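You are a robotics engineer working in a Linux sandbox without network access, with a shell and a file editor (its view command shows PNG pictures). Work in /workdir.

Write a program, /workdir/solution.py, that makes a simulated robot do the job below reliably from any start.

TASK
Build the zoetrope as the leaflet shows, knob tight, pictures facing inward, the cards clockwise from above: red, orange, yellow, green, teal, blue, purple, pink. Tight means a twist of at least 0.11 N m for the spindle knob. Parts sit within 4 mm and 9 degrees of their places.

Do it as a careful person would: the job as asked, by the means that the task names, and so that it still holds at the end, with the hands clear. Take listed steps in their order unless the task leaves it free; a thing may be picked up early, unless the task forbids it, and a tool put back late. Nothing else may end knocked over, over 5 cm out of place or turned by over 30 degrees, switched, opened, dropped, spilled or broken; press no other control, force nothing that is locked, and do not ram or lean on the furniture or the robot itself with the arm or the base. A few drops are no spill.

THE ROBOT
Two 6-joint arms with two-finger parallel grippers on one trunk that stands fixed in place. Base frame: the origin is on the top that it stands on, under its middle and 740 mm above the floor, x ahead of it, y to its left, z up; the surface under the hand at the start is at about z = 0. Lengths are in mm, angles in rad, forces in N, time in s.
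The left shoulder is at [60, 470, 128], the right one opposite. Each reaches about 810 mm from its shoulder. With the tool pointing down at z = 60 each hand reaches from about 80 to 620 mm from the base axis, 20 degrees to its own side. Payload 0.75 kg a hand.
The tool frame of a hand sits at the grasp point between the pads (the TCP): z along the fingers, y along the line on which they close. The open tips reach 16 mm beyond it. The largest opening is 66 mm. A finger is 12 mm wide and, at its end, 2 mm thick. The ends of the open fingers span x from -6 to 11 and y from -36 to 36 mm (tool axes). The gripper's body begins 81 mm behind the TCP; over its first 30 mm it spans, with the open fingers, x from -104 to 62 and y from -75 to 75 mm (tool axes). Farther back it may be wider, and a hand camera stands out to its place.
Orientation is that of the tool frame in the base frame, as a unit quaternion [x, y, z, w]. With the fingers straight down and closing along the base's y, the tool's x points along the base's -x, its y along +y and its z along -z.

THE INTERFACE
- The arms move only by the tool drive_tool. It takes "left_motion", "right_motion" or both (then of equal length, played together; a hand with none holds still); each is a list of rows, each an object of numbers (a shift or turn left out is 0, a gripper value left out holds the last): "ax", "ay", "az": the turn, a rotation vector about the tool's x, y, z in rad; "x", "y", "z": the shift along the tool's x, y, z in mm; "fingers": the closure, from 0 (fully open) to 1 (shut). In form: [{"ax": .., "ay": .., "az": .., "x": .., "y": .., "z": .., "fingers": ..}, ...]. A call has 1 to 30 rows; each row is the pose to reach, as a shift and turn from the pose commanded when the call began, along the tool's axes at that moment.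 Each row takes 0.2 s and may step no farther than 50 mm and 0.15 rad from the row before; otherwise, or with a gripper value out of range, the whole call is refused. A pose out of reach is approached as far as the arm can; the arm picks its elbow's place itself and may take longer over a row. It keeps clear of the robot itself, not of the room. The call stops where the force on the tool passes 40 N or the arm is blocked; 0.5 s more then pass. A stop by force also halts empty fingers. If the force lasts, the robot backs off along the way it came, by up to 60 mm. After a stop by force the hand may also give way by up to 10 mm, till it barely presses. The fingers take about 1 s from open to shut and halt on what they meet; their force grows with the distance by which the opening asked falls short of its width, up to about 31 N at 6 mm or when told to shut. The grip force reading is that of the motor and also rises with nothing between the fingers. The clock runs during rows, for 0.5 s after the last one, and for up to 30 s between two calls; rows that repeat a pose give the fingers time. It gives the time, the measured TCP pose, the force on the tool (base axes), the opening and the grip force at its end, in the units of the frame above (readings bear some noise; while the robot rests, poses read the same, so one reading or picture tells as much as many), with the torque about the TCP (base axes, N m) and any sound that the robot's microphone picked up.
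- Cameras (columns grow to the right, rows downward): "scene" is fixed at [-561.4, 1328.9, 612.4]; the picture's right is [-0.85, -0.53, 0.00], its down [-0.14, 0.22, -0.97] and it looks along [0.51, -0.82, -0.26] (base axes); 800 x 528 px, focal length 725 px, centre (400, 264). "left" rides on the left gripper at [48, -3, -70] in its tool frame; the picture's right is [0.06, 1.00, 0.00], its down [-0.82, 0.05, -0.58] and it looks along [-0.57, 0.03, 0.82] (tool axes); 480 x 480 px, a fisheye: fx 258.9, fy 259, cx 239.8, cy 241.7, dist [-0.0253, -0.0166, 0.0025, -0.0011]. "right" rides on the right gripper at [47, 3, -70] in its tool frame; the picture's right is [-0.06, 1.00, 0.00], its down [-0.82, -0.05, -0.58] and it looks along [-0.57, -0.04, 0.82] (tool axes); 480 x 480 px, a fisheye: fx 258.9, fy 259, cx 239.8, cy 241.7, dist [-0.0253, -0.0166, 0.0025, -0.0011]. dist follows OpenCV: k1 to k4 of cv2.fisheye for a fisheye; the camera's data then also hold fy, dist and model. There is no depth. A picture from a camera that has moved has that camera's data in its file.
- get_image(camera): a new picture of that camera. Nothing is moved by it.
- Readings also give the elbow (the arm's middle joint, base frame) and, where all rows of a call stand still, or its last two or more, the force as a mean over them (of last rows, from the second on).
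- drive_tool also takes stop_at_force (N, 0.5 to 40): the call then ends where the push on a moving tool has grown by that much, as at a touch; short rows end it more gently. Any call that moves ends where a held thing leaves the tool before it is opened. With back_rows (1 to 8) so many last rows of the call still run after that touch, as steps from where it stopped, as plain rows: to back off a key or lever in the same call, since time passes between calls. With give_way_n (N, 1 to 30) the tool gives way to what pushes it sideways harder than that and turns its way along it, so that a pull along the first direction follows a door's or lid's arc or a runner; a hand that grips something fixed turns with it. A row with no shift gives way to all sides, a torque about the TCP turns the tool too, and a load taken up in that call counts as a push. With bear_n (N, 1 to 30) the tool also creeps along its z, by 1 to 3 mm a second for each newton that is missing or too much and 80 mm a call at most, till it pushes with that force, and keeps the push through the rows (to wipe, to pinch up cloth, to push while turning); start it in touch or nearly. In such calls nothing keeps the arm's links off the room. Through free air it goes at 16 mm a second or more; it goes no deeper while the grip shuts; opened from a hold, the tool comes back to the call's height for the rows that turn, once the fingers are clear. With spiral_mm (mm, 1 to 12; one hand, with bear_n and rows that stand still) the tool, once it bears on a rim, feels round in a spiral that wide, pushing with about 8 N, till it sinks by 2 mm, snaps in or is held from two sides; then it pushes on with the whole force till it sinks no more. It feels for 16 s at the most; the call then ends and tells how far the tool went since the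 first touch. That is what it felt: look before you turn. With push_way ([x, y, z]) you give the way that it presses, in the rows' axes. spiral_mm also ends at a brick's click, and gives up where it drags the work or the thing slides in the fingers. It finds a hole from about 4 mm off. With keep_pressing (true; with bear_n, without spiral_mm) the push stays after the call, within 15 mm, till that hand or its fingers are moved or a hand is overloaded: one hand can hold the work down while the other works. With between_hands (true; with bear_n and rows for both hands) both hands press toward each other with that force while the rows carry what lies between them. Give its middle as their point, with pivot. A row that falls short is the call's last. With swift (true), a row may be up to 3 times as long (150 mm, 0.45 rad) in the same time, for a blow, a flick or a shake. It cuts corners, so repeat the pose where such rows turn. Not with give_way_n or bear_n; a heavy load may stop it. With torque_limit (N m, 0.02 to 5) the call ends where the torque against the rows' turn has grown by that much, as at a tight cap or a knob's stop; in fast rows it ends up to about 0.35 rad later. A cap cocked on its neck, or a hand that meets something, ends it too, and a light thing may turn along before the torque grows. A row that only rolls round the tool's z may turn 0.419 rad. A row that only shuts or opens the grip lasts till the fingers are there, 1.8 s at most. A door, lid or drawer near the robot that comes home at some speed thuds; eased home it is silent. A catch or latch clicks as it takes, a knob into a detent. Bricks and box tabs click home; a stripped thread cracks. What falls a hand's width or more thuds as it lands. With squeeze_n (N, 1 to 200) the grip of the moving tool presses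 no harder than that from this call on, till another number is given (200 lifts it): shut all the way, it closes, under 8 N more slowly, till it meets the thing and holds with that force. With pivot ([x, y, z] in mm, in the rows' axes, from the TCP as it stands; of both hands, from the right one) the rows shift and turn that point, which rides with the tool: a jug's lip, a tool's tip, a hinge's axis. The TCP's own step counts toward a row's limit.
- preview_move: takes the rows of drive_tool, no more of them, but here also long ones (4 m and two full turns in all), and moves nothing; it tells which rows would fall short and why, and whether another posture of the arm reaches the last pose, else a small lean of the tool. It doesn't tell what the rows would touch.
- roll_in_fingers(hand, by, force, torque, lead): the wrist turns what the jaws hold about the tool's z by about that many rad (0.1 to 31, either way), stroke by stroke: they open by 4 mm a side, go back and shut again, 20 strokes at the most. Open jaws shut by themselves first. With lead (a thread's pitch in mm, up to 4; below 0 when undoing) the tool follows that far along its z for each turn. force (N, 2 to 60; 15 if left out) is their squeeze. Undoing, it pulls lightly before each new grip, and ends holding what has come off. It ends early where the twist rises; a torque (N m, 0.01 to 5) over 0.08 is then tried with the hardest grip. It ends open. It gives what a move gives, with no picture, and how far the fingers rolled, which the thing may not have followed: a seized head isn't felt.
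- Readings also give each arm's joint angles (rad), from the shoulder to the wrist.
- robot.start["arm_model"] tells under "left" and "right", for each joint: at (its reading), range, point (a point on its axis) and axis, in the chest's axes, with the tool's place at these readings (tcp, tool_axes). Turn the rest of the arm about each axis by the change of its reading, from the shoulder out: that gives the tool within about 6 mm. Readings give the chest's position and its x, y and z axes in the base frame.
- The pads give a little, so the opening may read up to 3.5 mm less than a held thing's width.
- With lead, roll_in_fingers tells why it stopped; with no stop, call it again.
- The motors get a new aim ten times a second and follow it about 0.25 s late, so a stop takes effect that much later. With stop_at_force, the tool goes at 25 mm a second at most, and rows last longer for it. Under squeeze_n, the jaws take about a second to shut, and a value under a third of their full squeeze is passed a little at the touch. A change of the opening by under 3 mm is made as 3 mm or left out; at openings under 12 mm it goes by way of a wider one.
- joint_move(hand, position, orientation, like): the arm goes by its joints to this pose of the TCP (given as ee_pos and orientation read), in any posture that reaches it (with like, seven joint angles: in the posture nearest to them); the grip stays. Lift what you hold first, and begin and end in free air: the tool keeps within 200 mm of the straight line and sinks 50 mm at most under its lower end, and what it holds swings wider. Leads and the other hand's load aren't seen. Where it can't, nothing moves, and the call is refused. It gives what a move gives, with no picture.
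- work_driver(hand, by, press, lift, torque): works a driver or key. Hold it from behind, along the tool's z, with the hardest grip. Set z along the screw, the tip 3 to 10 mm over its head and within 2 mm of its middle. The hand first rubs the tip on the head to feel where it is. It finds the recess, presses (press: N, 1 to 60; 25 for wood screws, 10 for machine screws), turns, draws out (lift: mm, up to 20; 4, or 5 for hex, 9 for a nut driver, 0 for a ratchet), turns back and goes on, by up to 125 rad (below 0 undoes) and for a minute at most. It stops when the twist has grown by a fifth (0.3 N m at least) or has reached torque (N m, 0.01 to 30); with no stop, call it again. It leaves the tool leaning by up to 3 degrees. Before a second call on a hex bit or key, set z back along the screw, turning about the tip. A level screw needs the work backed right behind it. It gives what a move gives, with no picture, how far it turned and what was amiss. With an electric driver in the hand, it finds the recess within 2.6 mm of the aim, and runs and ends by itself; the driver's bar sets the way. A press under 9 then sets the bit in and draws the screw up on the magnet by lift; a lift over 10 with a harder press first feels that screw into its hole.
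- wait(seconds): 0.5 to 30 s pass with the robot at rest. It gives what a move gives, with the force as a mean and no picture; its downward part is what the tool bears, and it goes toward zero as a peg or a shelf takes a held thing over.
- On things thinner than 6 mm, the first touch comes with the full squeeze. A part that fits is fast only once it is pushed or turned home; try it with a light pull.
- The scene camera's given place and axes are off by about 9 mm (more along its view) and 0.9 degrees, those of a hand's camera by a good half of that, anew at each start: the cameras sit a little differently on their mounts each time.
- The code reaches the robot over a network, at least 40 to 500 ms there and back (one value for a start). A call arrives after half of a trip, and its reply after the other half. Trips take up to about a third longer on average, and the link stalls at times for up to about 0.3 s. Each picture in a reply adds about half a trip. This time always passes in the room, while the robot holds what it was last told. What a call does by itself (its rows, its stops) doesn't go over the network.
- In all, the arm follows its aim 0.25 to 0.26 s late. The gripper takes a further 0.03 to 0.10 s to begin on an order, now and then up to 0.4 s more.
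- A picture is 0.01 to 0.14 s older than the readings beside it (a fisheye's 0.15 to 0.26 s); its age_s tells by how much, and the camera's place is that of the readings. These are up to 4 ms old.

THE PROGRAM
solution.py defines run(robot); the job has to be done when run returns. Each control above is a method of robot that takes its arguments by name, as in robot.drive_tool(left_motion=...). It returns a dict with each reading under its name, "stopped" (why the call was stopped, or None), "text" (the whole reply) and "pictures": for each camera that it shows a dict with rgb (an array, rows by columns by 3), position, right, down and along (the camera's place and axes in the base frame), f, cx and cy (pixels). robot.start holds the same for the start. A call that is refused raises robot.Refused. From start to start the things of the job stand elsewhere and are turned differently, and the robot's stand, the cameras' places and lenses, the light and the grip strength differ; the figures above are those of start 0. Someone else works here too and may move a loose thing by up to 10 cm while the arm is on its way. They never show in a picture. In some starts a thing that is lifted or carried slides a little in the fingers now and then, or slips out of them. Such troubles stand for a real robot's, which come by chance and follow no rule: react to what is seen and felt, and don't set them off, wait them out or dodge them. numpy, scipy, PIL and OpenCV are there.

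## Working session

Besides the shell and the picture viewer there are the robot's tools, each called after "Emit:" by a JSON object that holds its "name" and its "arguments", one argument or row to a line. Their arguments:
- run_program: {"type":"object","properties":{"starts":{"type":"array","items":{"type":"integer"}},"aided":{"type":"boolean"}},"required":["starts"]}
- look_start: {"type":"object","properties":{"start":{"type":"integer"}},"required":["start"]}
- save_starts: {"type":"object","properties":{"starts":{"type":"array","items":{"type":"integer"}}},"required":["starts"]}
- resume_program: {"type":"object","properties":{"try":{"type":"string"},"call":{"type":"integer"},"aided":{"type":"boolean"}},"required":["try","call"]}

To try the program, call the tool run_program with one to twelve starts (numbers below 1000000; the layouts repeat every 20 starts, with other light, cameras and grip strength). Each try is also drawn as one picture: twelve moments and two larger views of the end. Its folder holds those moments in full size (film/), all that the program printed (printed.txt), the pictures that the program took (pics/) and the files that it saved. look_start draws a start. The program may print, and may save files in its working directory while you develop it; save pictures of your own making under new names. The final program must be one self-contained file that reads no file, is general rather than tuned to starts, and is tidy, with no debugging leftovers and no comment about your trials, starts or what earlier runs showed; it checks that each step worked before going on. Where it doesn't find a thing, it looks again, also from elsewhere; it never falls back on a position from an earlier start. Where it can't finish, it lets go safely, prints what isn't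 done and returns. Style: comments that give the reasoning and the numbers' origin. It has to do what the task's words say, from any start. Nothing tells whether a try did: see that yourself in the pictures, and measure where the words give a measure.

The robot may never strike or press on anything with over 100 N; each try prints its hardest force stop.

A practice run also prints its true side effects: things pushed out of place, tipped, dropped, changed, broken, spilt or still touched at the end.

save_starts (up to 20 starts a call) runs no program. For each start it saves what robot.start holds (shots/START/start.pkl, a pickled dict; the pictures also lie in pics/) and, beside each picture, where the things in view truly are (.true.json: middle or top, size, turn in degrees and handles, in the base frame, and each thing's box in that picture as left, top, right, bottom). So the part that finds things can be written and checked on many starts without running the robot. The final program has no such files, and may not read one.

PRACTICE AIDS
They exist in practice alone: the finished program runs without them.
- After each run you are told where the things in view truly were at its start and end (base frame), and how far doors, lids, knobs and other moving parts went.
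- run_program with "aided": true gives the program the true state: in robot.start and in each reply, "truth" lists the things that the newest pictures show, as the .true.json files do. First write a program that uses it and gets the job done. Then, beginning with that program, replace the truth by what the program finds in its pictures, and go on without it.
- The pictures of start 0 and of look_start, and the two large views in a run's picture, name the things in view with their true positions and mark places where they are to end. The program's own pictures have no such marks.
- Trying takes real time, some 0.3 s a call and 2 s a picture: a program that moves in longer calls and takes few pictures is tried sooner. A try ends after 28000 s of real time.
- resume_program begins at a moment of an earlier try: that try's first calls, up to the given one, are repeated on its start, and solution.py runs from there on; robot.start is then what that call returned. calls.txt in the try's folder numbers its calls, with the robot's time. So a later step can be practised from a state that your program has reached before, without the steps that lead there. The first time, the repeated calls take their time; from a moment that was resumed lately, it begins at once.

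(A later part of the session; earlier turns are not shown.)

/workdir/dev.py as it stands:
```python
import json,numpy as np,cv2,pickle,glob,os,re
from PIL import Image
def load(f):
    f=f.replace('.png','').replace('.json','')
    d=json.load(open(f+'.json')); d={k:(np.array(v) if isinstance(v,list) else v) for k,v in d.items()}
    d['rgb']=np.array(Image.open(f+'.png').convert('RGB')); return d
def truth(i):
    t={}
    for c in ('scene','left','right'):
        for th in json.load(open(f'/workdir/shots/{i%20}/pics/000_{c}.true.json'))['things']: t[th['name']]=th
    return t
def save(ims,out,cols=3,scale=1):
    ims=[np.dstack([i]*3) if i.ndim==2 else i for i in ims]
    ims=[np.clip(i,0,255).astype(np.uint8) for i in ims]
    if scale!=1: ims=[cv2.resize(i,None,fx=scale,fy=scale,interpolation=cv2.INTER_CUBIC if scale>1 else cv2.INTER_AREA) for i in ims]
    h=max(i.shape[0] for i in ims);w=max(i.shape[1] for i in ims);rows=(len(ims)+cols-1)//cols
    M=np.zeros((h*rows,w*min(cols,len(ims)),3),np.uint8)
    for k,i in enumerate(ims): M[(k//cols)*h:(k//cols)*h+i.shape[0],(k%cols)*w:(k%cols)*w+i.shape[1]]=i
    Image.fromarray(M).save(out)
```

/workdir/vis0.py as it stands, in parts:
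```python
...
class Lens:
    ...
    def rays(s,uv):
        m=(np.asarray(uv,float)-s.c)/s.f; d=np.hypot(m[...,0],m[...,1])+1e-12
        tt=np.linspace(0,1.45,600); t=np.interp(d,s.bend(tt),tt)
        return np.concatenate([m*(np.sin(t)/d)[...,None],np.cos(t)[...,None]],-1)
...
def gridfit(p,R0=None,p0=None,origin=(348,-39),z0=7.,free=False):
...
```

View /workdir/v/a.png

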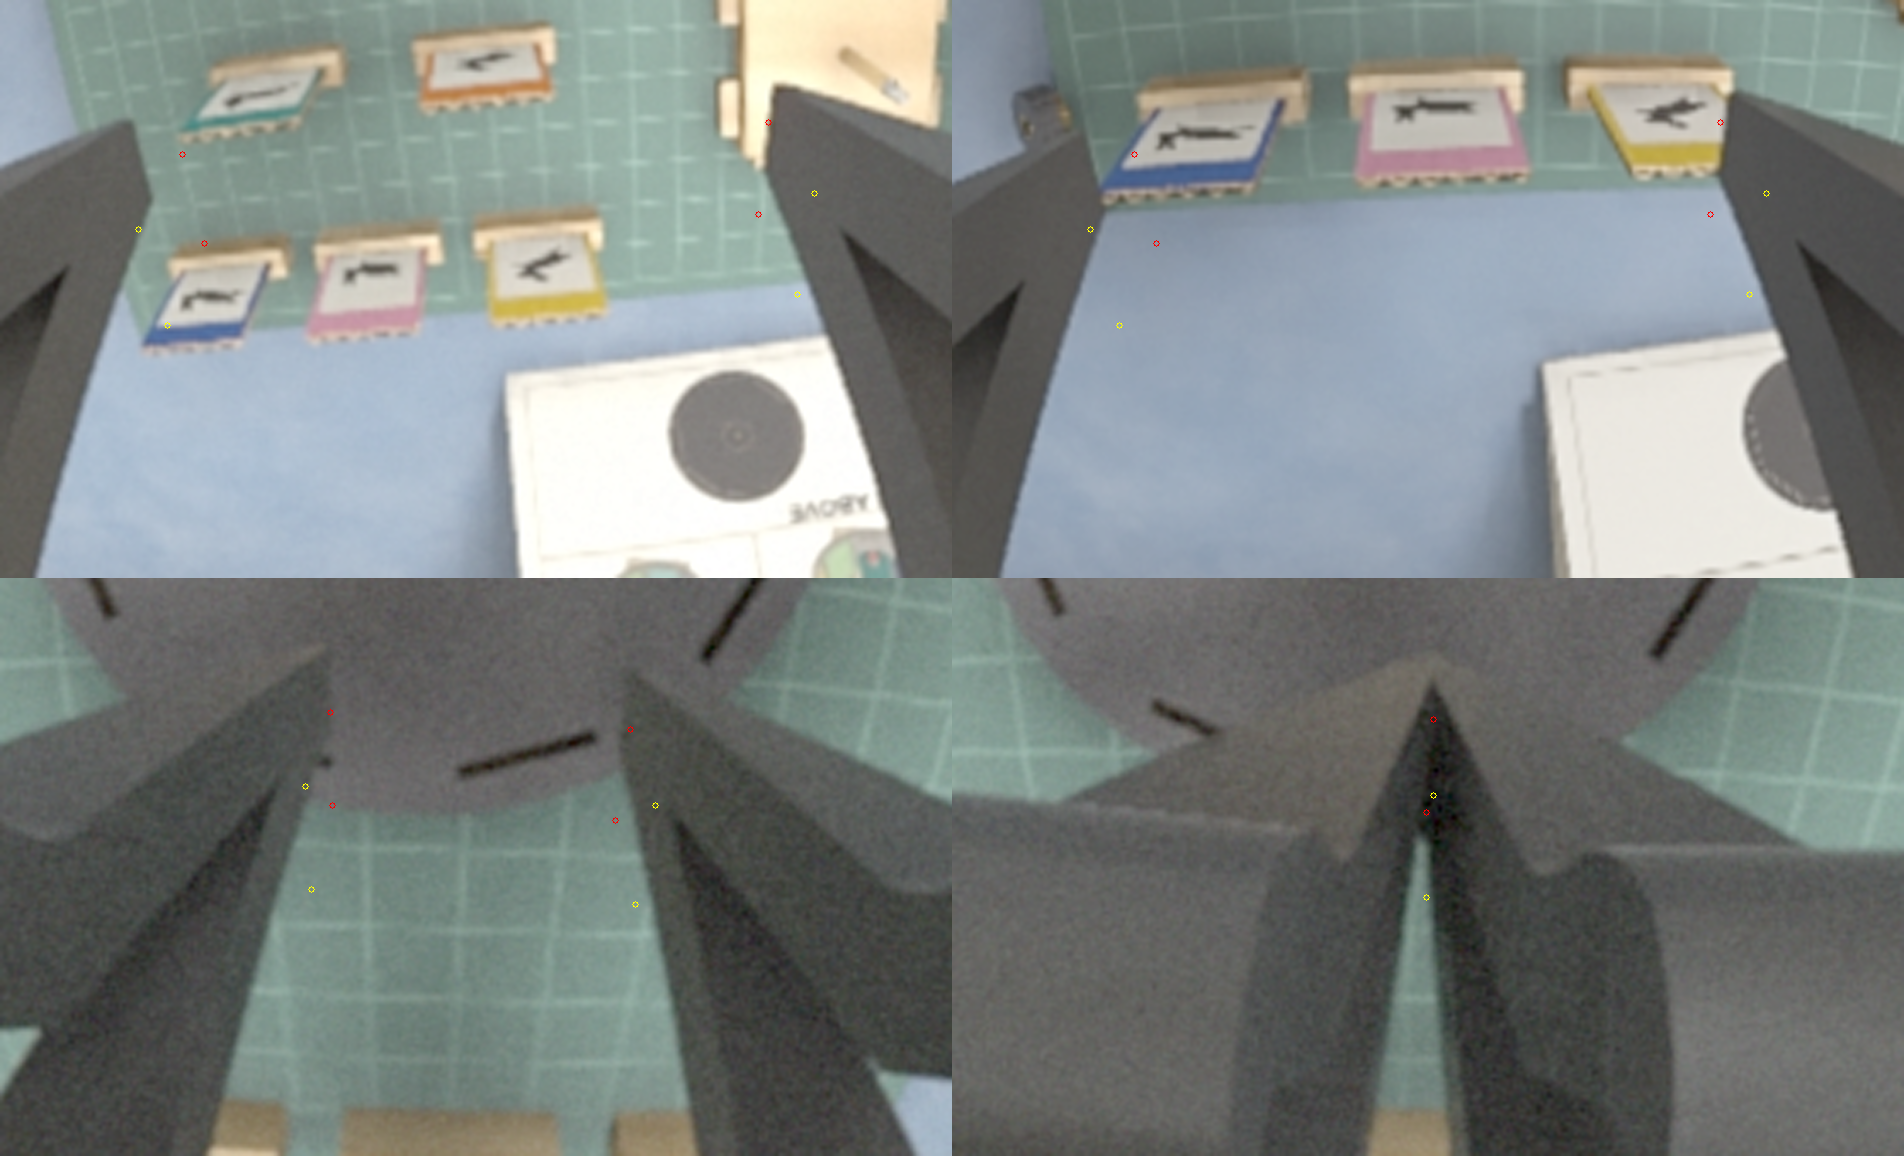

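```bash
cd /workdir; cat > kin0.py <<'E'
import numpy as np
from scipy.spatial.transform import Rotation as Rot
def rot(v): return Rot.from_rotvec(v).as_matrix()
def rotvec(R): return Rot.from_matrix(R).as_rotvec()
J6=[0,1,3,4,5,6]
class Chain:
    def __init__(s,start,h):
        m=start['arm_model'][h]; c=np.array(start['chest position'])
        s.q0=np.array(m['at'])[J6]; s.pt=np.array(m['point'])[J6]+c
        s.ax=np.array(m['axis'])[J6]; s.ax/=np.linalg.norm(s.ax,axis=1)[:,None]
        s.p0=np.array(m['tcp'])+c; s.R0=Rot.from_matrix(np.array(m['tool_axes']).T).as_matrix()
    def fk(s,q,jac=False):
        R=np.eye(3); t=np.zeros(3); A=[];P=[]
        for a,p,d in zip(s.ax,s.pt,q-s.q0):
            A.append(R@a);P.append(R@p+t)
            r=rot(a*d); t=t+R@(p-r@p); R=R@r
        p=R@s.p0+t; Rt=R@s.R0
        if jac: A=np.array(A); return p,Rt,np.vstack([np.cross(A,p-np.array(P)).T,A.T])
        return p,Rt
    def ik(s,p,R,q):
        q=np.array(q,float)
        for i in range(50):
            p1,R1,J=s.fk(q,True); e=np.r_[p-p1,rotvec(R@R1.T)]
            d=np.linalg.solve(J,e); q+=d*min(1,.3/(abs(d).max()+1e-12))
            if abs(d).max()<1e-7:break
        return q
E
python3 - <<'E'
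import sys; sys.path.insert(0,'/workdir')
from kin0 import *; import pickle
np.set_printoptions(precision=3,suppress=True,linewidth=200)
S=[pickle.load(open(f'/workdir/shots/{i}/start.pkl','rb')) for i in range(20)]
for h in('left','right'):
    c=Chain(S[0],h)
    for s in S[:8]:
        p,R=c.fk(np.array(s['arm_model'][h]['at'])[J6]); print(h,p-s[h+'_ee_pos'],rotvec(R@Rot.from_quat(s[h+'_orientation']).as_matrix().T), np.array(s['arm_model'][h]['at'])-s[h+'_joint angles'])
    p,R,J=c.fk(np.zeros(6),True); print(p,R,J)
E
cat > solution.py <<'E'
import numpy as np, os, sys, pickle, time
sys.path.insert(0,'/workdir')
from kin0 import *
def down(yaw,tilt=0):
    return Rot.from_euler('z',yaw,degrees=True).as_matrix()@np.diag([-1.,1,-1])@rot([0,np.radians(tilt),0])
def run(robot):
    s=robot.start; rng=np.random.default_rng(int(s['left_ee_pos'][1]*10))
    T={t['name']:t for t in s['truth']}; sx=T['spindle stand']['centre'][0]
    cmd={h:(np.array(s[h+'_ee_pos']),Rot.from_quat(s[h+'_orientation']).as_matrix()) for h in('left','right')}
    ch={h:Chain(s,h) for h in cmd}
    log=[]
    def move(h,p,R,f=None,hold=0,pic=False,**k):
        p0,R0=cmd[h]
        d=R0.T@(np.array(p)-p0); rv=Rot.from_matrix(R0.T@R).as_rotvec()
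        n=int(max(np.linalg.norm(d)/35,np.linalg.norm(rv)/.14))+1
        rows=[]
        for i in list(range(1,n+1))+[n]*hold:
            r=dict(zip(('x','y','z','ax','ay','az'),map(float,np.r_[d,rv]*i/n)))
            if f is not None:r['fingers']=f
            rows.append(r)
        r=robot.drive_tool(**{h+'_motion':rows},**k)
        cmd[h]=(np.array(p,float),R)
        e=dict(h=h,p=np.array(p,float),R=R,r=r)
        if pic: e['pic']=robot.get_image(camera=h)['pictures'][h]
        log.append(e)
        return r
    def wiggle(h,n,pics):
        q=ch[h].ik(*cmd[h],np.array(log[-1]['r'][h+'_joint angles'])[J6])
        for i in range(n):
            move(h,*ch[h].fk(q+rng.uniform(-1,1,6)*[.012,.02,.025,.02,.02,.02]),hold=1,pic=i<pics)
    H=dict(hold=2,pic=True)
    move('left',[300,160,200],down(0),f=0,**H)
    move('left',[sx+75,161,140],down(90),f=.3,**H)
    move('left',[sx,161,170],down(-30),f=.6,**H)
    move('left',[sx-31,5,150],down(-150),f=.85,**H)
    move('left',[sx-31,5,125],down(-150),f=0,**H)
    wiggle('left',12,5)
    move('left',[sx-31,5,170],down(-60),f=.5,**H)
    move('left',[sx,-49,130],down(-60,-25),f=0,**H)
    move('left',[250,250,220],down(0))
    move('right',[sx,-49,140],down(55),f=0,**H)
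    wiggle('right',14,6)
    move('right',[sx,-49,140],down(-30),f=.3,**H)
    move('right',[sx,-110,150],down(0),f=.6,**H)
    move('right',[sx+75,-254,140],down(90),f=.85,**H)
    move('right',[200,-130,150],down(170),f=0,**H)
    move('right',[200,-130,70],down(170),f=.5,**H)
    pickle.dump((s,log),open('log.pkl','wb'))
E
```

```text
left [-0.2  0.1 -0.1] [ 0.    -0.     0.001] [ 0.001 -0.     0.     0.001  0.001 -0.001  0.   ]
left [-0.171  0.143 -0.119] [ 0.    -0.001  0.001] [-0.    -0.001  0.    -0.     0.     0.    -0.   ]
left [-0.158  0.289 -0.139] [-0.001  0.001  0.   ] [ 0.    -0.     0.     0.     0.    -0.     0.001]
left [-0.019 -0.229 -0.075] [-0.001  0.    -0.001] [ 0.     0.     0.     0.     0.001 -0.001  0.001]
left [-0.135 -0.008 -0.019] [ 0.001  0.001 -0.   ] [ 0.     0.     0.    -0.     0.001 -0.     0.001]
left [-0.341 -0.06   0.094] [-0.001  0.001  0.   ] [-0.001 -0.001  0.     0.     0.001 -0.    -0.   ]
left [-0.364  0.159  0.022] [-0.001  0.001  0.001] [ 0.     0.001  0.    -0.001  0.     0.001  0.   ]
left [-0.14   0.052 -0.188] [-0.001  0.001 -0.   ] [ 0.    -0.     0.    -0.001 -0.     0.    -0.   ]
[119.172 470.163 927.704] [[ 1.     0.001 -0.001]
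 [-0.001  1.     0.   ]
 [ 0.001 -0.     1.   ]] [[  0.063 799.704 499.691   0.067 199.734   0.061]
 [-59.372   0.01    0.006   0.139  -0.002   0.078]
 [  0.    -59.372   0.22    0.      0.151  -0.   ]
 [  0.     -0.     -0.      0.      0.      0.   ]
 [  0.      1.      1.      0.      1.     -0.   ]
 [ -1.      0.      0.     -1.     -0.     -1.   ]]
right [-0.2  0.2 -0.2] [-0.001  0.    -0.001] [ 0.001 -0.     0.     0.    -0.    -0.     0.   ]
right [-0.167  0.065 -0.026] [-0.001  0.    -0.001] [-0.     0.001  0.     0.     0.     0.     0.001]
right [-0.251 -0.003 -0.059] [-0.001 -0.    -0.   ] [-0.     0.001  0.     0.    -0.    -0.     0.   ]
right [-0.007  0.03  -0.008] [-0.001  0.    -0.001] [-0.     0.     0.     0.001 -0.    -0.    -0.001]
right [-0.236  0.186  0.081] [-0.001  0.    -0.001] [-0.     0.001  0.     0.001  0.001 -0.    -0.   ]
right [-0.332  0.068 -0.057] [ 0.     0.    -0.001] [-0.     0.001  0.    -0.001  0.     0.     0.001]
right [-0.103  0.1    0.267] [-0.     0.001 -0.   ] [-0.     0.001  0.    -0.001  0.001  0.001  0.   ]
right [-0.32  -0.046 -0.019] [-0.001  0.001 -0.001] [ 0.001 -0.     0.    -0.001 -0.001 -0.     0.001]
[ 119.296 -469.955  927.729] [[ 1.    -0.001 -0.001]
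 [ 0.001  1.     0.   ]
 [ 0.001 -0.     1.   ]] [[  0.055 799.729 499.686   0.031 199.719   0.074]
 [ 59.496   0.007   0.004  -0.098  -0.026  -0.055]
 [ -0.    -59.496   0.069   0.      0.086  -0.   ]
 [  0.     -0.     -0.      0.      0.      0.   ]
 [  0.      1.      1.      0.      1.      0.   ]
 [  1.      0.     -0.      1.     -0.      1.   ]]
```

Emit:
{"name": "run_program", "arguments": {
  "starts": [4,16,7],
  "aided": true
}}

```text
start 4: the program ran to its end; ended at 77 s after 64 calls; force stops 0; side effects: none; picture: runs/004_start4/film.png
truly, at the start (base frame, mm): bearing collar middle [211.0, -168.0, 13.0], turned -104.0 degrees; slotted turntable middle [306.0, 122.0, 22.0], turned 34.0 degrees; red picture card middle [433.0, 161.0, 49.0], turned -90.0 degrees; orange picture card middle [348.0, -199.0, 49.0], turned -90.0 degrees; yellow picture card middle [433.0, -184.0, 49.0], turned -90.0 degrees; green picture card middle [433.0, 91.0, 49.0], turned -90.0 degrees; teal picture card middle [348.0, -284.0, 49.0], turned -90.0 degrees; blue picture card middle [433.0, -324.0, 49.0], turned -90.0 degrees; purple picture card middle [433.0, 231.0, 49.0], turned -90.0 degrees; pink picture card middle [433.0, -254.0, 49.0], turned -90.0 degrees; spindle knob middle [475.0, -325.0, 14.0], turned -132.0 degrees; spindle stand middle [358.0, -49.0, 45.0], turned -90.0 degrees; zoetrope kit board middle [348.0, -49.0, 13.0], turned -90.0 degrees; zoetrope leaflet middle [648.0, -51.0, 133.0], turned -81.0 degrees
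truly, at the end (base frame, mm): bearing collar middle [211.0, -168.0, 13.0], turned -104.0 degrees; slotted turntable middle [306.0, 122.0, 22.0], turned 34.0 degrees; red picture card middle [433.0, 161.0, 49.0], turned -90.0 degrees; orange picture card middle [348.0, -199.0, 49.0], turned -90.0 degrees; yellow picture card middle [433.0, -184.0, 49.0], turned -90.0 degrees; green picture card middle [433.0, 91.0, 49.0], turned -90.0 degrees; blue picture card middle [433.0, -324.0, 49.0], turned -90.0 degrees; purple picture card middle [433.0, 231.0, 49.0], turned -90.0 degrees; pink picture card middle [433.0, -254.0, 49.0], turned -90.0 degrees; spindle knob middle [475.0, -325.0, 14.0], turned -132.0 degrees; zoetrope kit board middle [348.0, -49.0, 13.0], turned -90.0 degrees; spindle stand middle [358.0, -49.0, 45.0], turned -90.0 degrees; zoetrope leaflet middle [648.0, -51.0, 133.0], turned -81.0 degrees

start 16: the program ran to its end; ended at 71 s after 64 calls; force stops 0; side effects: none; picture: runs/004_start16/film.png
truly, at the start (base frame, mm): bearing collar middle [182.0, -133.0, 15.0], turned -90.0 degrees; slotted turntable middle [256.0, 266.0, 22.0], turned 30.0 degrees; red picture card middle [383.0, 161.0, 49.0], turned -90.0 degrees; orange picture card middle [298.0, -199.0, 49.0], turned -90.0 degrees; yellow picture card middle [383.0, -184.0, 49.0], turned -90.0 degrees; green picture card middle [383.0, 91.0, 49.0], turned -90.0 degrees; teal picture card middle [298.0, -284.0, 49.0], turned -90.0 degrees; blue picture card middle [383.0, -324.0, 49.0], turned -90.0 degrees; purple picture card middle [383.0, 231.0, 49.0], turned -90.0 degrees; pink picture card middle [383.0, -254.0, 49.0], turned -90.0 degrees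; spindle knob middle [414.0, -133.0, 14.0], turned 171.0 degrees; spindle stand middle [308.0, -49.0, 45.0], turned -90.0 degrees; zoetrope kit board middle [298.0, -49.0, 13.0], turned -90.0 degrees; zoetrope leaflet middle [572.0, -1.0, 133.0], turned -97.0 degrees
truly, at the end (base frame, mm): bearing collar middle [182.0, -133.0, 15.0], turned -90.0 degrees; slotted turntable middle [256.0, 266.0, 22.0], turned 30.0 degrees; red picture card middle [383.0, 161.0, 49.0], turned -90.0 degrees; orange picture card middle [298.0, -199.0, 49.0], turned -90.0 degrees; yellow picture card middle [383.0, -184.0, 49.0], turned -90.0 degrees; green picture card middle [383.0, 91.0, 49.0], turned -90.0 degrees; teal picture card middle [298.0, -284.0, 49.0], turned -90.0 degrees; blue picture card middle [383.0, -324.0, 49.0], turned -90.0 degrees; purple picture card middle [383.0, 231.0, 49.0], turned -90.0 degrees; pink picture card middle [383.0, -254.0, 49.0], turned -90.0 degrees; spindle knob middle [414.0, -133.0, 14.0], turned 171.0 degrees; zoetrope kit board middle [298.0, -49.0, 13.0], turned -90.0 degrees; spindle stand middle [308.0, -49.0, 45.0], turned -90.0 degrees; zoetrope leaflet middle [572.0, -1.0, 133.0], turned -97.0 degrees

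start 7: the program ran to its end; ended at 90 s after 64 calls; force stops 0; side effects: none; picture: runs/004_start7/film.png
truly, at the start (base frame, mm): bearing collar middle [144.0, -52.0, 8.0], turned -139.0 degrees; slotted turntable middle [245.0, 132.0, 22.0], turned 103.0 degrees; red picture card middle [433.0, 161.0, 49.0], turned -90.0 degrees; orange picture card middle [348.0, -199.0, 49.0], turned -90.0 degrees; yellow picture card middle [433.0, -184.0, 49.0], turned -90.0 degrees; green picture card middle [433.0, 91.0, 49.0], turned -90.0 degrees; teal picture card middle [348.0, -284.0, 49.0], turned -90.0 degrees; blue picture card middle [433.0, -324.0, 49.0], turned -90.0 degrees; purple picture card middle [433.0, 231.0, 49.0], turned -90.0 degrees; pink picture card middle [433.0, -254.0, 49.0], turned -90.0 degrees; spindle knob middle [271.0, -193.0, 14.0], turned 1.0 degrees; spindle stand middle [358.0, -49.0, 45.0], turned -90.0 degrees; zoetrope kit board middle [348.0, -49.0, 13.0], turned -90.0 degrees; zoetrope leaflet middle [636.0, -33.0, 133.0], turned -93.0 degrees
truly, at the end (base frame, mm): bearing collar middle [144.0, -52.0, 8.0], turned -139.0 degrees; slotted turntable middle [245.0, 132.0, 22.0], turned 103.0 degrees; red picture card middle [433.0, 161.0, 49.0], turned -90.0 degrees; yellow picture card middle [433.0, -184.0, 49.0], turned -90.0 degrees; green picture card middle [433.0, 91.0, 49.0], turned -90.0 degrees; teal picture card middle [348.0, -284.0, 49.0], turned -90.0 degrees; blue picture card middle [433.0, -324.0, 49.0], turned -90.0 degrees; purple picture card middle [433.0, 231.0, 49.0], turned -90.0 degrees; pink picture card middle [433.0, -254.0, 49.0], turned -90.0 degrees; spindle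 knob middle [271.0, -193.0, 14.0], turned 1.0 degrees; zoetrope kit board middle [348.0, -49.0, 13.0], turned -90.0 degrees; spindle stand middle [358.0, -49.0, 45.0], turned -90.0 degrees; zoetrope leaflet middle [636.0, -33.0, 133.0], turned -93.0 degrees
```

```bash
ls /workdir/runs
```

```text
002_start1
003_start1
004_start16
004_start4
004_start7
```

```bash
cd /workdir; cat > t4.py <<'E'
from dev import *; from vis0 import *; from kin0 import *
import sys
np.set_printoptions(precision=1,suppress=True,linewidth=220,formatter={'float':lambda x:'%6.1f'%x})
for st in sys.argv[1:]:
    s,log=pickle.load(open(f'runs/004_start{st}/log.pkl','rb'))
    ch={h:Chain(s,h) for h in('left','right')}
    prev={h:np.array(s[h+'_joint angles'])[J6] for h in ch}; pc=dict(prev)
    for e in log:
        h=e['h']; r=e['r']; q=np.array(r[h+'_joint angles'])[J6]
        qc=ch[h].ik(e['p'],e['R'],q)
        print(h[0],'dcmd',np.clip((qc-pc[h])*1e3,-999,999),'dq',np.clip((q-prev[h])*1e3,-999,999),'err',(q-qc)*1e3, np.array(r[h+'_ee_pos'])-e['p'])
        prev[h]=q; pc[h]=qc
E
python3 t4.py 4
```

```text
l dcmd [ -46.4 -447.1  747.4    0.6 -316.3  -40.1] dq [ -47.0 -442.0  752.0    0.0 -316.0  -45.0] err [  -0.6    5.1    4.6   -0.6    0.3   -4.9] [  -0.6    0.8   -3.6]
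l dcmd [-220.0  345.1 -306.8    0.0  -39.3  999.0] dq [-216.0  337.0 -309.0    7.0  -38.0  999.0] err [   3.4   -3.0    2.5    6.4    1.7   -4.7] [  -2.3   -1.6    1.4]
l dcmd [ 111.7 -209.2  220.3   -0.4   -9.7 -999.0] dq [ 103.0 -189.0  213.0   -2.0  -11.0 -999.0] err [  -5.3   17.2   -4.8    4.9    0.4    0.0] [   2.2   -0.1   -6.3]
l dcmd [ 246.5  445.9 -658.5   -1.1  211.8 -999.0] dq [ 251.0  424.0 -655.0   -7.0  212.0 -999.0] err [  -0.8   -4.7   -1.3   -1.1    0.6    3.0] [   0.7    0.3    3.0]
l dcmd [  -0.0   -7.3   96.6    0.0  -89.3    0.1] dq [   0.0    0.0   89.0    0.0  -84.0   -3.0] err [  -0.8    2.6   -8.9   -1.1    5.9   -0.1] [   0.8   -0.1    1.3]
l dcmd [  -2.1    2.5  -18.5   15.4   12.7   -4.7] dq [   0.0    0.0    0.0    7.0    3.0    0.0] err [   1.3    0.1    9.6   -9.5   -3.8    4.6] [   0.4    1.7   -2.9]
l dcmd [  -2.3   -9.5   19.0   -7.4  -24.2   14.7] dq [  -2.0    0.0    0.0    2.0  -10.0    0.0] err [   1.6    9.7   -9.4   -0.0   10.5  -10.0] [  -1.1   -0.1   -2.4]
l dcmd [  -5.1   -1.7    6.1  -18.0   27.9    8.5] dq [  -3.0   -1.0    7.0  -17.0   17.0   17.0] err [   3.7   10.3   -8.5    0.9   -0.4   -1.5] [  -0.4   -2.4   -3.1]
l dcmd [   2.0   28.2  -21.5   -3.8  -29.7   -8.1] dq [   0.0   14.0  -12.0   -7.0  -21.0   -3.0] err [   1.6   -3.9    1.0   -2.3    8.3    3.6] [  -0.8    1.8    2.4]
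l dcmd [   4.6  -33.7   16.5    9.0   25.0  -25.4] dq [   0.0    1.0    0.0   10.0   21.0  -25.0] err [  -2.9   30.8  -15.5   -1.3    4.3    4.0] [   3.1   -0.5  -11.9]
l dcmd [  14.0   19.3   10.4  -11.6    2.0   11.2] dq [  14.0   -1.0   21.0  -14.0   -3.0    4.0] err [  -2.9   10.5   -4.9   -3.7   -0.6   -3.2] [   2.7    0.4   -4.2]
l dcmd [ -18.1  -24.5  -13.0   18.7   -2.3  -11.1] dq [ -14.0    0.0  -31.0   18.0   12.0   -5.0] err [   1.3   35.1  -23.0   -4.4   13.7    2.9] [   1.2   -1.0  -11.9]
l dcmd [   4.2   32.1  -21.3   -0.0  -17.9   18.5] dq [   0.0    3.0  -21.0    5.0  -21.0   14.0] err [  -2.9    6.0  -22.6    0.7   10.6   -1.6] [   2.6   -1.0    3.5]
l dcmd [  -4.5   -2.3   47.3   11.3   21.1    0.2] dq [   0.0    0.0   49.0    5.0   17.0    0.0] err [   1.6    8.3  -20.9   -5.6    6.5   -1.8] [   1.7   -2.4    2.1]
l dcmd [  17.2  -13.4  -29.4  -22.4   -3.6    6.2] dq [  15.0    0.0   -7.0  -14.0   -3.0    7.0] err [  -0.7   21.7    1.5    2.9    7.2   -0.9] [  -1.5    0.7  -11.5]
l dcmd [ -13.2   19.2  -18.0   27.2   -3.7   -9.0] dq [  -7.0    0.0  -27.0   19.0   -4.0   -2.0] err [   5.5    2.5   -7.5   -5.3    6.9    6.0] [  -2.0   -0.9    1.3]
l dcmd [  -3.8  -13.5   27.8  -19.8  -24.1  -13.3] dq [  -7.0    0.0   27.0   -9.0  -26.0  -18.0] err [   2.3   16.0   -8.4    5.5    5.0    1.4] [  -2.3   -2.1   -5.8]
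l dcmd [   6.8   23.1 -202.6    2.4  189.3  999.0] dq [   4.0    7.0 -206.0   -6.0  194.0  999.0] err [  -0.5   -0.1  -11.8   -2.9    9.6   -3.6] [   0.7    0.6    3.6]
l dcmd [   0.4 -124.0  415.4   -1.3 -727.7    0.9] dq [   0.0  -91.0  405.0    1.0 -724.0    4.0] err [  -0.9   32.9  -22.2   -0.6   13.3   -0.5] [   1.5   -1.5  -12.8]
l dcmd [-191.9 -813.4  748.3    2.0  501.2  854.7] dq [-189.0 -846.0  771.0    4.0  481.0  850.0] err [   2.0    0.4    0.5    1.4   -6.9   -5.2] [   0.2   -1.2   -0.6]
r dcmd [ 243.0  461.2 -430.5    2.0  -43.4 -712.7] dq [ 241.0  459.0 -431.0    0.0  -39.0 -710.0] err [  -2.0   -2.2   -0.5   -2.0    4.4    2.7] [   0.4   -1.3    1.3]
r dcmd [   7.8  -18.5   17.9   -9.3    6.8  -10.0] dq [   5.0    0.0   11.0   -7.0    0.0   -9.0] err [  -4.9   16.3   -7.5    0.3   -2.4    3.7] [   3.0    0.4   -6.2]
r dcmd [  -2.3   -1.0  -22.2    8.7  -19.2    1.0] dq [   0.0   -1.0  -28.0    2.0    0.0   -2.0] err [  -2.5   16.3  -13.3   -6.4   16.8    0.7] [   1.4   -1.5   -4.3]
r dcmd [  -3.0    1.7   14.0  -15.9    4.7   -6.2] dq [  -2.0    0.0    7.0  -10.0   -1.0   -2.0] err [  -1.5   14.6  -20.3   -0.4   11.1    4.9] [   1.9    1.6   -1.4]
r dcmd [  -6.9   27.6   14.9   10.8   -4.4   16.0] dq [  -3.0   12.0   24.0    5.0  -14.0    9.0] err [   2.4   -1.0  -11.2   -6.3    1.4   -2.1] [   0.8    2.0    3.6]
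r dcmd [  11.6  -13.8   -0.6   14.4   -3.8   -9.4] dq [   7.0    0.0    2.0   12.0   -2.0    0.0] err [  -2.2   12.8   -8.6   -8.6    3.2    7.3] [   3.2   -0.5   -4.5]
r dcmd [  -2.2   15.6  -32.1   -6.5   16.1    9.6] dq [   0.0    5.0  -28.0    0.0   14.0    0.0] err [  -0.0    2.2   -4.5   -2.1    1.1   -2.3] [   0.8    0.2   -0.4]
r dcmd [ -15.8   -1.6   22.1   -9.6   -8.0  -15.6] dq [ -18.0    2.0   18.0   -5.0   -5.0  -14.0] err [  -2.2    5.9   -8.6    2.5    4.1   -0.7] [   1.4    0.8    0.1]
r dcmd [   2.1  -12.1  -33.1    7.9    0.1   32.1] dq [   6.0   -2.0   -7.0   -2.0   -7.0   31.0] err [   1.7   16.0   17.5   -7.4   -3.0   -1.8] [  -1.3   -2.2  -13.6]
r dcmd [  15.9    1.4   14.3    3.1   21.9    0.0] dq [  12.0    0.0   -2.0    7.0   19.0    2.0] err [  -2.3   14.6    1.2   -3.5   -5.9    0.2] [   1.8   -0.2   -8.1]
r dcmd [ -18.4   19.6    4.0    6.6  -10.1   -4.1] dq [ -16.0    2.0    2.0    3.0   -4.0   -5.0] err [   0.2   -3.0   -0.8   -7.1    0.2   -0.6] [   1.2   -0.6    2.4]
r dcmd [  -0.8  -27.3  -10.6    6.1   -6.0   -3.1] dq [   0.0    0.0   -7.0    6.0    0.0    0.0] err [   0.9   24.3    2.7   -7.2    6.2    2.4] [   0.2   -1.7  -12.7]
r dcmd [  23.0    1.4   -1.8  -26.8  -17.0  -21.8] dq [  21.0   -2.0   -2.0  -19.0  -19.0  -21.0] err [  -1.1   20.9    2.5    0.7    4.2    3.2] [  -0.6   -0.9  -12.1]
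r dcmd [  -2.5   -7.9   31.6   14.1   11.6   21.4] dq [   0.0   -3.0   19.0    5.0   11.0   14.0] err [   1.5   25.8  -10.1   -8.4    3.6   -4.2] [   1.3    1.3   -9.3]
r dcmd [ -18.7   28.5  -30.7    5.2   19.4   -5.0] dq [ -21.0   -2.0   -9.0    5.0   14.0    0.0] err [  -0.9   -4.7   11.6   -8.6   -1.8    0.8] [   0.0   -2.4   -1.3]
r dcmd [   9.8  -13.7   12.4   -7.8  -13.0  999.0] dq [  12.0    0.0   -3.0   -5.0  -11.0  999.0] err [   1.4    9.0   -3.8   -5.8    0.2   -2.4] [   0.9    0.6   -4.0]
r dcmd [ -75.3 -197.2  291.1   -0.2  -93.5 -599.0] dq [ -75.0 -182.0  277.0    0.0  -82.0 -592.0] err [   1.7   24.2  -17.9   -5.7   11.7    4.5] [   1.9    1.7   -6.6]
r dcmd [-353.9 -120.8  217.2   -1.3  -96.5 -999.0] dq [-357.0 -132.0  241.0    7.0 -115.0 -999.0] err [  -1.4   13.0    5.9    2.6   -6.8    4.1] [  -0.4   -0.1   -7.3]
r dcmd [ 655.1 -211.5  255.1   -0.1  -44.2 -741.1] dq [ 659.0 -215.0  241.0  -11.0  -28.0 -742.0] err [   2.5    9.4   -8.2   -8.3    9.4    3.2] [   0.8    0.5   -1.0]
r dcmd [  -0.0   96.8  159.1   -0.1 -256.0    0.2] dq [  -1.0   87.0  159.0    0.0 -267.0    0.0] err [   1.5   -0.4   -8.3   -8.2   -1.6    2.9] [   2.8    2.5    2.3]
```

```bash
cd /workdir; cat >> vis0.py <<'E'
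def classes(rgb):
    b=cv2.GaussianBlur(rgb.astype(np.float32),(0,0),1.5); R,G,B=b[...,0],b[...,1],b[...,2]
    return (G>1.12*R)&(G>1.02*B)&(G>25)&(B>0.85*R), (B>1.2*R)&(B>1.1*G)&(B>45)
def cell(p,g,o):
    green,blue=classes(p['rgb']); out=[]
    P=[]
    for m in(green,blue):
        m=cv2.erode(m.astype(np.uint8),np.ones((5,5)))[::3,::3]; v,u=np.nonzero(m)
        d=g['L'].rays(np.c_[u,v]*3.)@g['R'].T; d=d[d[:,2]<-.45]
        P.append((g['p']+d*((7-g['p'][2])/d[:,2])[:,None])[:,:2]-o)
    for i in(-2,-1,0,1,2):
        for j in(-2,-1,0,1,2):
            a=P[0]+[20*i,20*j]; b=P[1]+[20*i,20*j]
            bad=(abs(a)>[132,342]).any(1).sum()+(abs(b)<[127,337]).all(1).sum()+(abs(a-[10,0])<44).all(1).sum()
            out.append((bad+.1*(i*i+j*j),i,j))
    out.sort(); g['p'][:2]+=np.array(out[0][1:])*20; g['dp'][:2]+=np.array(out[0][1:])*20
    return out[:2]
E
cat > t5.py <<'E'
from dev import *; from vis0 import *; from kin0 import *
import sys
np.set_printoptions(precision=1,suppress=True,linewidth=220,formatter={'float':lambda x:'%6.1f'%x})
ALL=[]
for st in (4,16,7):
    s,log=pickle.load(open(f'runs/004_start{st}/log.pkl','rb')); o=np.array(truth(st)['zoetrope kit board']['centre'][:2])
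    ch={h:Chain(s,h) for h in('left','right')}
    for e in log:
        if 'pic' not in e: continue
        h=e['h']; r=e['r']; p=e['pic']; q=np.array(r[h+'_joint angles'])[J6]
        g=gridfit(p,origin=o+[0,10]); c=cell(p,g,o)
        ALL.append((st,h,e,g))
        if st==4: print(h[0],g['n'],'%.2f'%g['inl'],[(int(a[0]),a[1],a[2]) for a in c],g['dR']*17.45,g['dp'],np.array(p['position'])-r[h+'_ee_pos'],r[h+'_grip_width'])
pickle.dump(ALL,open('all004.pkl','wb'))
E
python3 t5.py
```

```text
l 3222 0.97 [(15, 0, 0), (175, 0, 1)] [  -6.5    7.5   28.8] [   0.5   -3.3    1.7] [ -46.4   -2.9   71.6] 66.0
l 2909 0.95 [(22, 0, 0), (132, 0, 1)] [ -10.5   19.7   30.2] [   4.3    2.4    1.5] [   3.3  -46.3   71.3] 46.0
l 3785 0.97 [(18, 0, 0), (270, 0, 1)] [  -7.8    6.5   30.3] [  -0.6   -4.6    1.6] [ -41.4   20.7   71.9] 26.0
l 4308 0.98 [(0, 0, 0), (11, 0, 1)] [ -18.5   14.7   25.8] [  -3.8    4.2    0.5] [  39.5   27.0   71.0] 9.9
l 4973 0.99 [(0, 0, 0), (4, 0, 1)] [ -18.2   15.5   28.0] [  -3.5    4.0    0.3] [  39.9   26.4   71.1] 65.5
l 4970 0.99 [(0, 0, 0), (3, 0, 1)] [ -18.4   15.8   28.0] [  -3.4    4.1    0.2] [  40.3   26.4   70.9] 65.5
l 4994 0.98 [(0, 0, 0), (4, 0, 1)] [ -18.0   15.8   27.8] [  -3.5    3.8    0.2] [  40.0   27.3   70.8] 65.5
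l 5129 0.97 [(0, 0, 0), (0, 0, 1)] [ -18.3   15.0   28.2] [  -3.5    3.8    0.1] [  39.0   26.3   71.7] 65.5
l 5085 0.99 [(0, 0, 0), (3, 0, 1)] [ -16.9   15.9   27.9] [  -4.0    4.4    0.2] [  38.5   26.4   72.0] 65.5
l 5129 0.98 [(0, 0, 0), (0, 0, 1)] [ -18.1   14.9   28.2] [  -3.5    3.9    0.2] [  40.1   24.9   71.7] 65.5
l 3842 0.97 [(17, 0, 0), (20, 0, 1)] [ -12.0    7.9   24.2] [  -2.6   -1.6    1.4] [ -25.8   40.1   70.9] 32.5
l 4566 0.98 [(42, 0, 0), (54, 0, 1)] [ -15.1   14.1   32.0] [  -3.5   -1.6    1.5] [ -37.8   60.5   46.4] 65.5
r 5437 0.87 [(19, 0, 0), (54, 0, -1)] [   5.1   14.0   25.1] [   5.1    0.3    3.8] [ -30.3  -36.0   69.8] 66.0
r 5551 0.86 [(20, 0, 0), (55, 0, -1)] [   5.5   13.9   25.0] [   5.1    0.3    3.9] [ -29.8  -35.4   70.3] 66.0
r 5248 0.88 [(21, 0, 0), (59, 0, -1)] [   4.5   13.8   25.6] [   5.0    0.3    3.8] [ -30.3  -37.3   68.8] 66.0
r 5284 0.87 [(20, 0, 0), (54, 0, -1)] [   4.7   13.5   25.2] [   4.9    0.4    3.9] [ -31.0  -36.6   69.1] 66.0
r 5589 0.86 [(19, 0, 0), (52, 0, -1)] [   5.4   13.3   24.9] [   4.7    0.5    4.0] [ -30.0  -35.4   70.1] 66.0
r 5562 0.86 [(22, 0, 0), (63, 0, -1)] [   5.5   14.0   24.7] [   4.9    0.4    3.7] [ -29.3  -35.9   70.5] 66.0
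r 5463 0.86 [(20, 0, 0), (62, 0, -1)] [   5.5   13.4   24.9] [   4.9    0.4    3.9] [ -29.6  -36.2   70.0] 66.0
r 5446 0.89 [(0, 0, 0), (47, 0, 1)] [  -0.1   19.1   25.4] [   6.7   -5.8    4.2] [ -40.2   27.2   69.8] 46.0
r 5701 0.84 [(10, 0, 0), (83, 0, -1)] [   3.9   17.9   23.6] [   7.3   -3.6    4.0] [ -47.4    5.0   70.3] 26.0
r 3897 0.82 [(0, 0, 0), (0, 0, 1)] [  14.8   10.9   22.0] [   1.1    1.9    1.7] [  -2.7  -46.4   69.9] 9.9
r 3479 0.90 [(0, 0, 0), (21, 0, -1)] [   8.8   15.5   21.5] [  -3.7   -3.8    2.3] [  45.3   -9.5   69.9] 66.0
r 4077 0.82 [(0, 0, 0), (0, 0, -1)] [   6.4   15.8   18.0] [  -3.2   -3.2    2.4] [  44.4  -10.7   70.0] 33.0
```

```bash
cd /workdir; cat > t6.py <<'E'
from dev import *; from vis0 import *; from kin0 import *
np.set_printoptions(precision=1,suppress=True,linewidth=220,formatter={'float':lambda x:'%5.1f'%x})
ALL=pickle.load(open('all004.pkl','rb'))
for st in(4,16,7):
  s,log=pickle.load(open(f'runs/004_start{st}/log.pkl','rb'))
  for h in('left','right'):
    ch=Chain(s,h); D=[(e,g) for a,b,e,g in ALL if a==st and b==h]
    Rs=Rot.from_quat(s[h+'_orientation']).as_matrix(); P=s['pictures'][h]
    pm=Rs.T@(P['position']-s[h+'_ee_pos']); Rm=Rs.T@Rot.from_matrix(np.c_[P['right'],P['down'],P['along']]).as_matrix()
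    def pred(e,x):
        r=e['r']; q=np.array(r[h+'_joint angles'])[J6]; q=ch.ik(np.array(r[h+'_ee_pos']),Rot.from_quat(r[h+'_orientation']).as_matrix(),q)
        return q
    Q=[pred(e,0) for e,g in D]
    def res(x,pr=True):
        out=[]
        for q,(e,g) in zip(Q,D):
            p,R,J=ch.fk(q,True)
            dq=x[:6]*1e-3+np.r_[0,x[15]*-J[2,1]/500,x[16]*-J[2,2]/300,0,0,0]*1e-3
            p,R=ch.fk(q+dq)
            out.append(np.r_[p+R@(pm+x[6:9])+x[12:15]-g['p'],rotvec(R@rot(x[9:12]*1e-3)@Rm@g['R'].T)*300])
        out=np.array(out)
        return np.r_[out.ravel()/.3,x/np.r_[[30]*6,[3]*3,[6]*3,[.5]*3,10,10]] if pr else out
    o=least_squares(res,np.zeros(17)); E=res(o.x,False)
    print(st,h,'dq',o.x[:6],'mount',o.x[6:12],'board',o.x[12:15],'sag',o.x[15:],'rms',E.std(0))
    if st==7: print(E)
E
python3 t6.py
```

```text
4 left dq [ -6.2   0.3  -8.5  20.0   5.1  21.7] mount [ -1.0  -3.3   0.3  -6.0  -7.0  -0.2] board [ -0.2   1.0  -0.3] sag [ -0.9   4.0] rms [  0.3   0.3   0.1   0.3   0.3   0.3]
4 right dq [ -8.6  -4.4   4.8  19.8   8.3 -34.6] mount [ -6.1   0.4  -1.4   4.5  -1.6  -1.6] board [  1.2  -0.9   0.0] sag [  0.1  -3.3] rms [  0.3   0.3   0.3   0.3   0.5   0.2]
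16 left dq [-22.4   8.6  -7.3  66.9   4.3 -22.1] mount [  2.0   3.1   2.8   4.6   9.9   0.3] board [  0.6   3.1  -0.6] sag [-14.7   6.0] rms [  0.5   0.4   0.4   0.5   0.4   0.4]
16 right dq [-26.3  -0.7  -3.7  62.0  21.5 -42.1] mount [ -2.3  -3.8  -2.0   4.2  15.4  -1.0] board [  2.1  -2.1  -0.1] sag [ -3.4   5.7] rms [  0.5   0.3   0.2   0.6   0.5   0.3]
7 left dq [  4.3 -11.0  18.1  -7.9 -19.6  63.9] mount [  1.0   0.8   7.9   3.5   4.1  -2.7] board [ -0.8  -0.2  -0.3] sag [  8.7  -7.0] rms [  0.2   0.2   0.4   0.3   0.5   0.3]
[[  0.4  -0.0   0.6   0.1   0.0   0.3]
 [ -0.1  -0.0  -0.9   0.5   0.3  -0.1]
 [ -0.3   0.4  -0.1   0.2  -0.3  -0.3]
 [  0.3  -0.1  -0.3   0.1   0.6   0.3]
 [ -0.2   0.1   0.2  -0.3  -0.3  -0.1]
 [ -0.2  -0.1   0.2   0.1  -0.3  -0.1]
 [  0.2   0.2  -0.2  -0.1   0.6  -0.0]
 [  0.2   0.1   0.4  -0.4  -0.9   0.4]
 [ -0.1   0.0   0.2  -0.3  -0.5  -0.1]
 [  0.0   0.1   0.0   0.3   0.1   0.0]
 [  0.1  -0.3  -0.0  -0.1   0.2   0.0]
 [ -0.1  -0.2   0.0  -0.3   1.1  -0.9]]
7 right dq [ -0.9 -18.0   7.3  14.5 -20.0   6.9] mount [  1.4  -3.5  -0.0  -2.5  -6.6   1.0] board [ -2.6  -0.8  -0.1] sag [  9.3  -5.1] rms [  0.3   0.4   0.4   0.3   0.3   0.3]
[[ -0.0   0.2   0.1  -0.7   0.5  -0.0]
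 [ -0.1   0.2  -0.2  -0.3  -0.5  -0.2]
 [  0.2  -0.1  -0.3  -0.1  -0.0   0.4]
 [ -0.1  -0.2  -0.1   0.1  -0.2  -0.1]
 [  0.0   0.3   1.3   0.3  -0.0   0.1]
 [  0.3   0.1  -0.3  -0.2   0.1   0.4]
 [  0.2   0.1   0.0  -0.3   0.1   0.3]
 [ -0.4  -0.2  -0.2   0.6  -0.4  -0.2]
 [ -0.3  -0.0  -0.2   0.0  -0.3   0.2]
 [  0.2   0.9   0.2  -0.1  -0.1  -0.1]
 [  0.3  -0.7  -0.4   0.3   0.4  -0.5]
 [  0.7  -0.2   0.1  -0.1   0.3  -0.5]]
```

```bash
cd /workdir; cat > t3.py <<'E'
from dev import *; from vis0 import *
ALL=pickle.load(open('all004.pkl','rb'))
ims=[]
D=[e for a,b,e,g in ALL if a==7 and b=='left']
for e in (D[0],D[2]):
    im=(255*(e['pic']['rgb'][150:,:]/255)**.55).astype(np.uint8); im=cv2.resize(im,None,fx=2,fy=2,interpolation=cv2.INTER_CUBIC)
    for k in range(0,480,50):
        cv2.putText(im,str(k),(k*2,12),0,.4,(255,255,0)); cv2.putText(im,str(k),(0,(k-150)*2),0,.4,(255,255,0))
    ims.append(im)
save(ims,'v/a.png',2)
E
python3 t3.py
```

```text
(no output)
```

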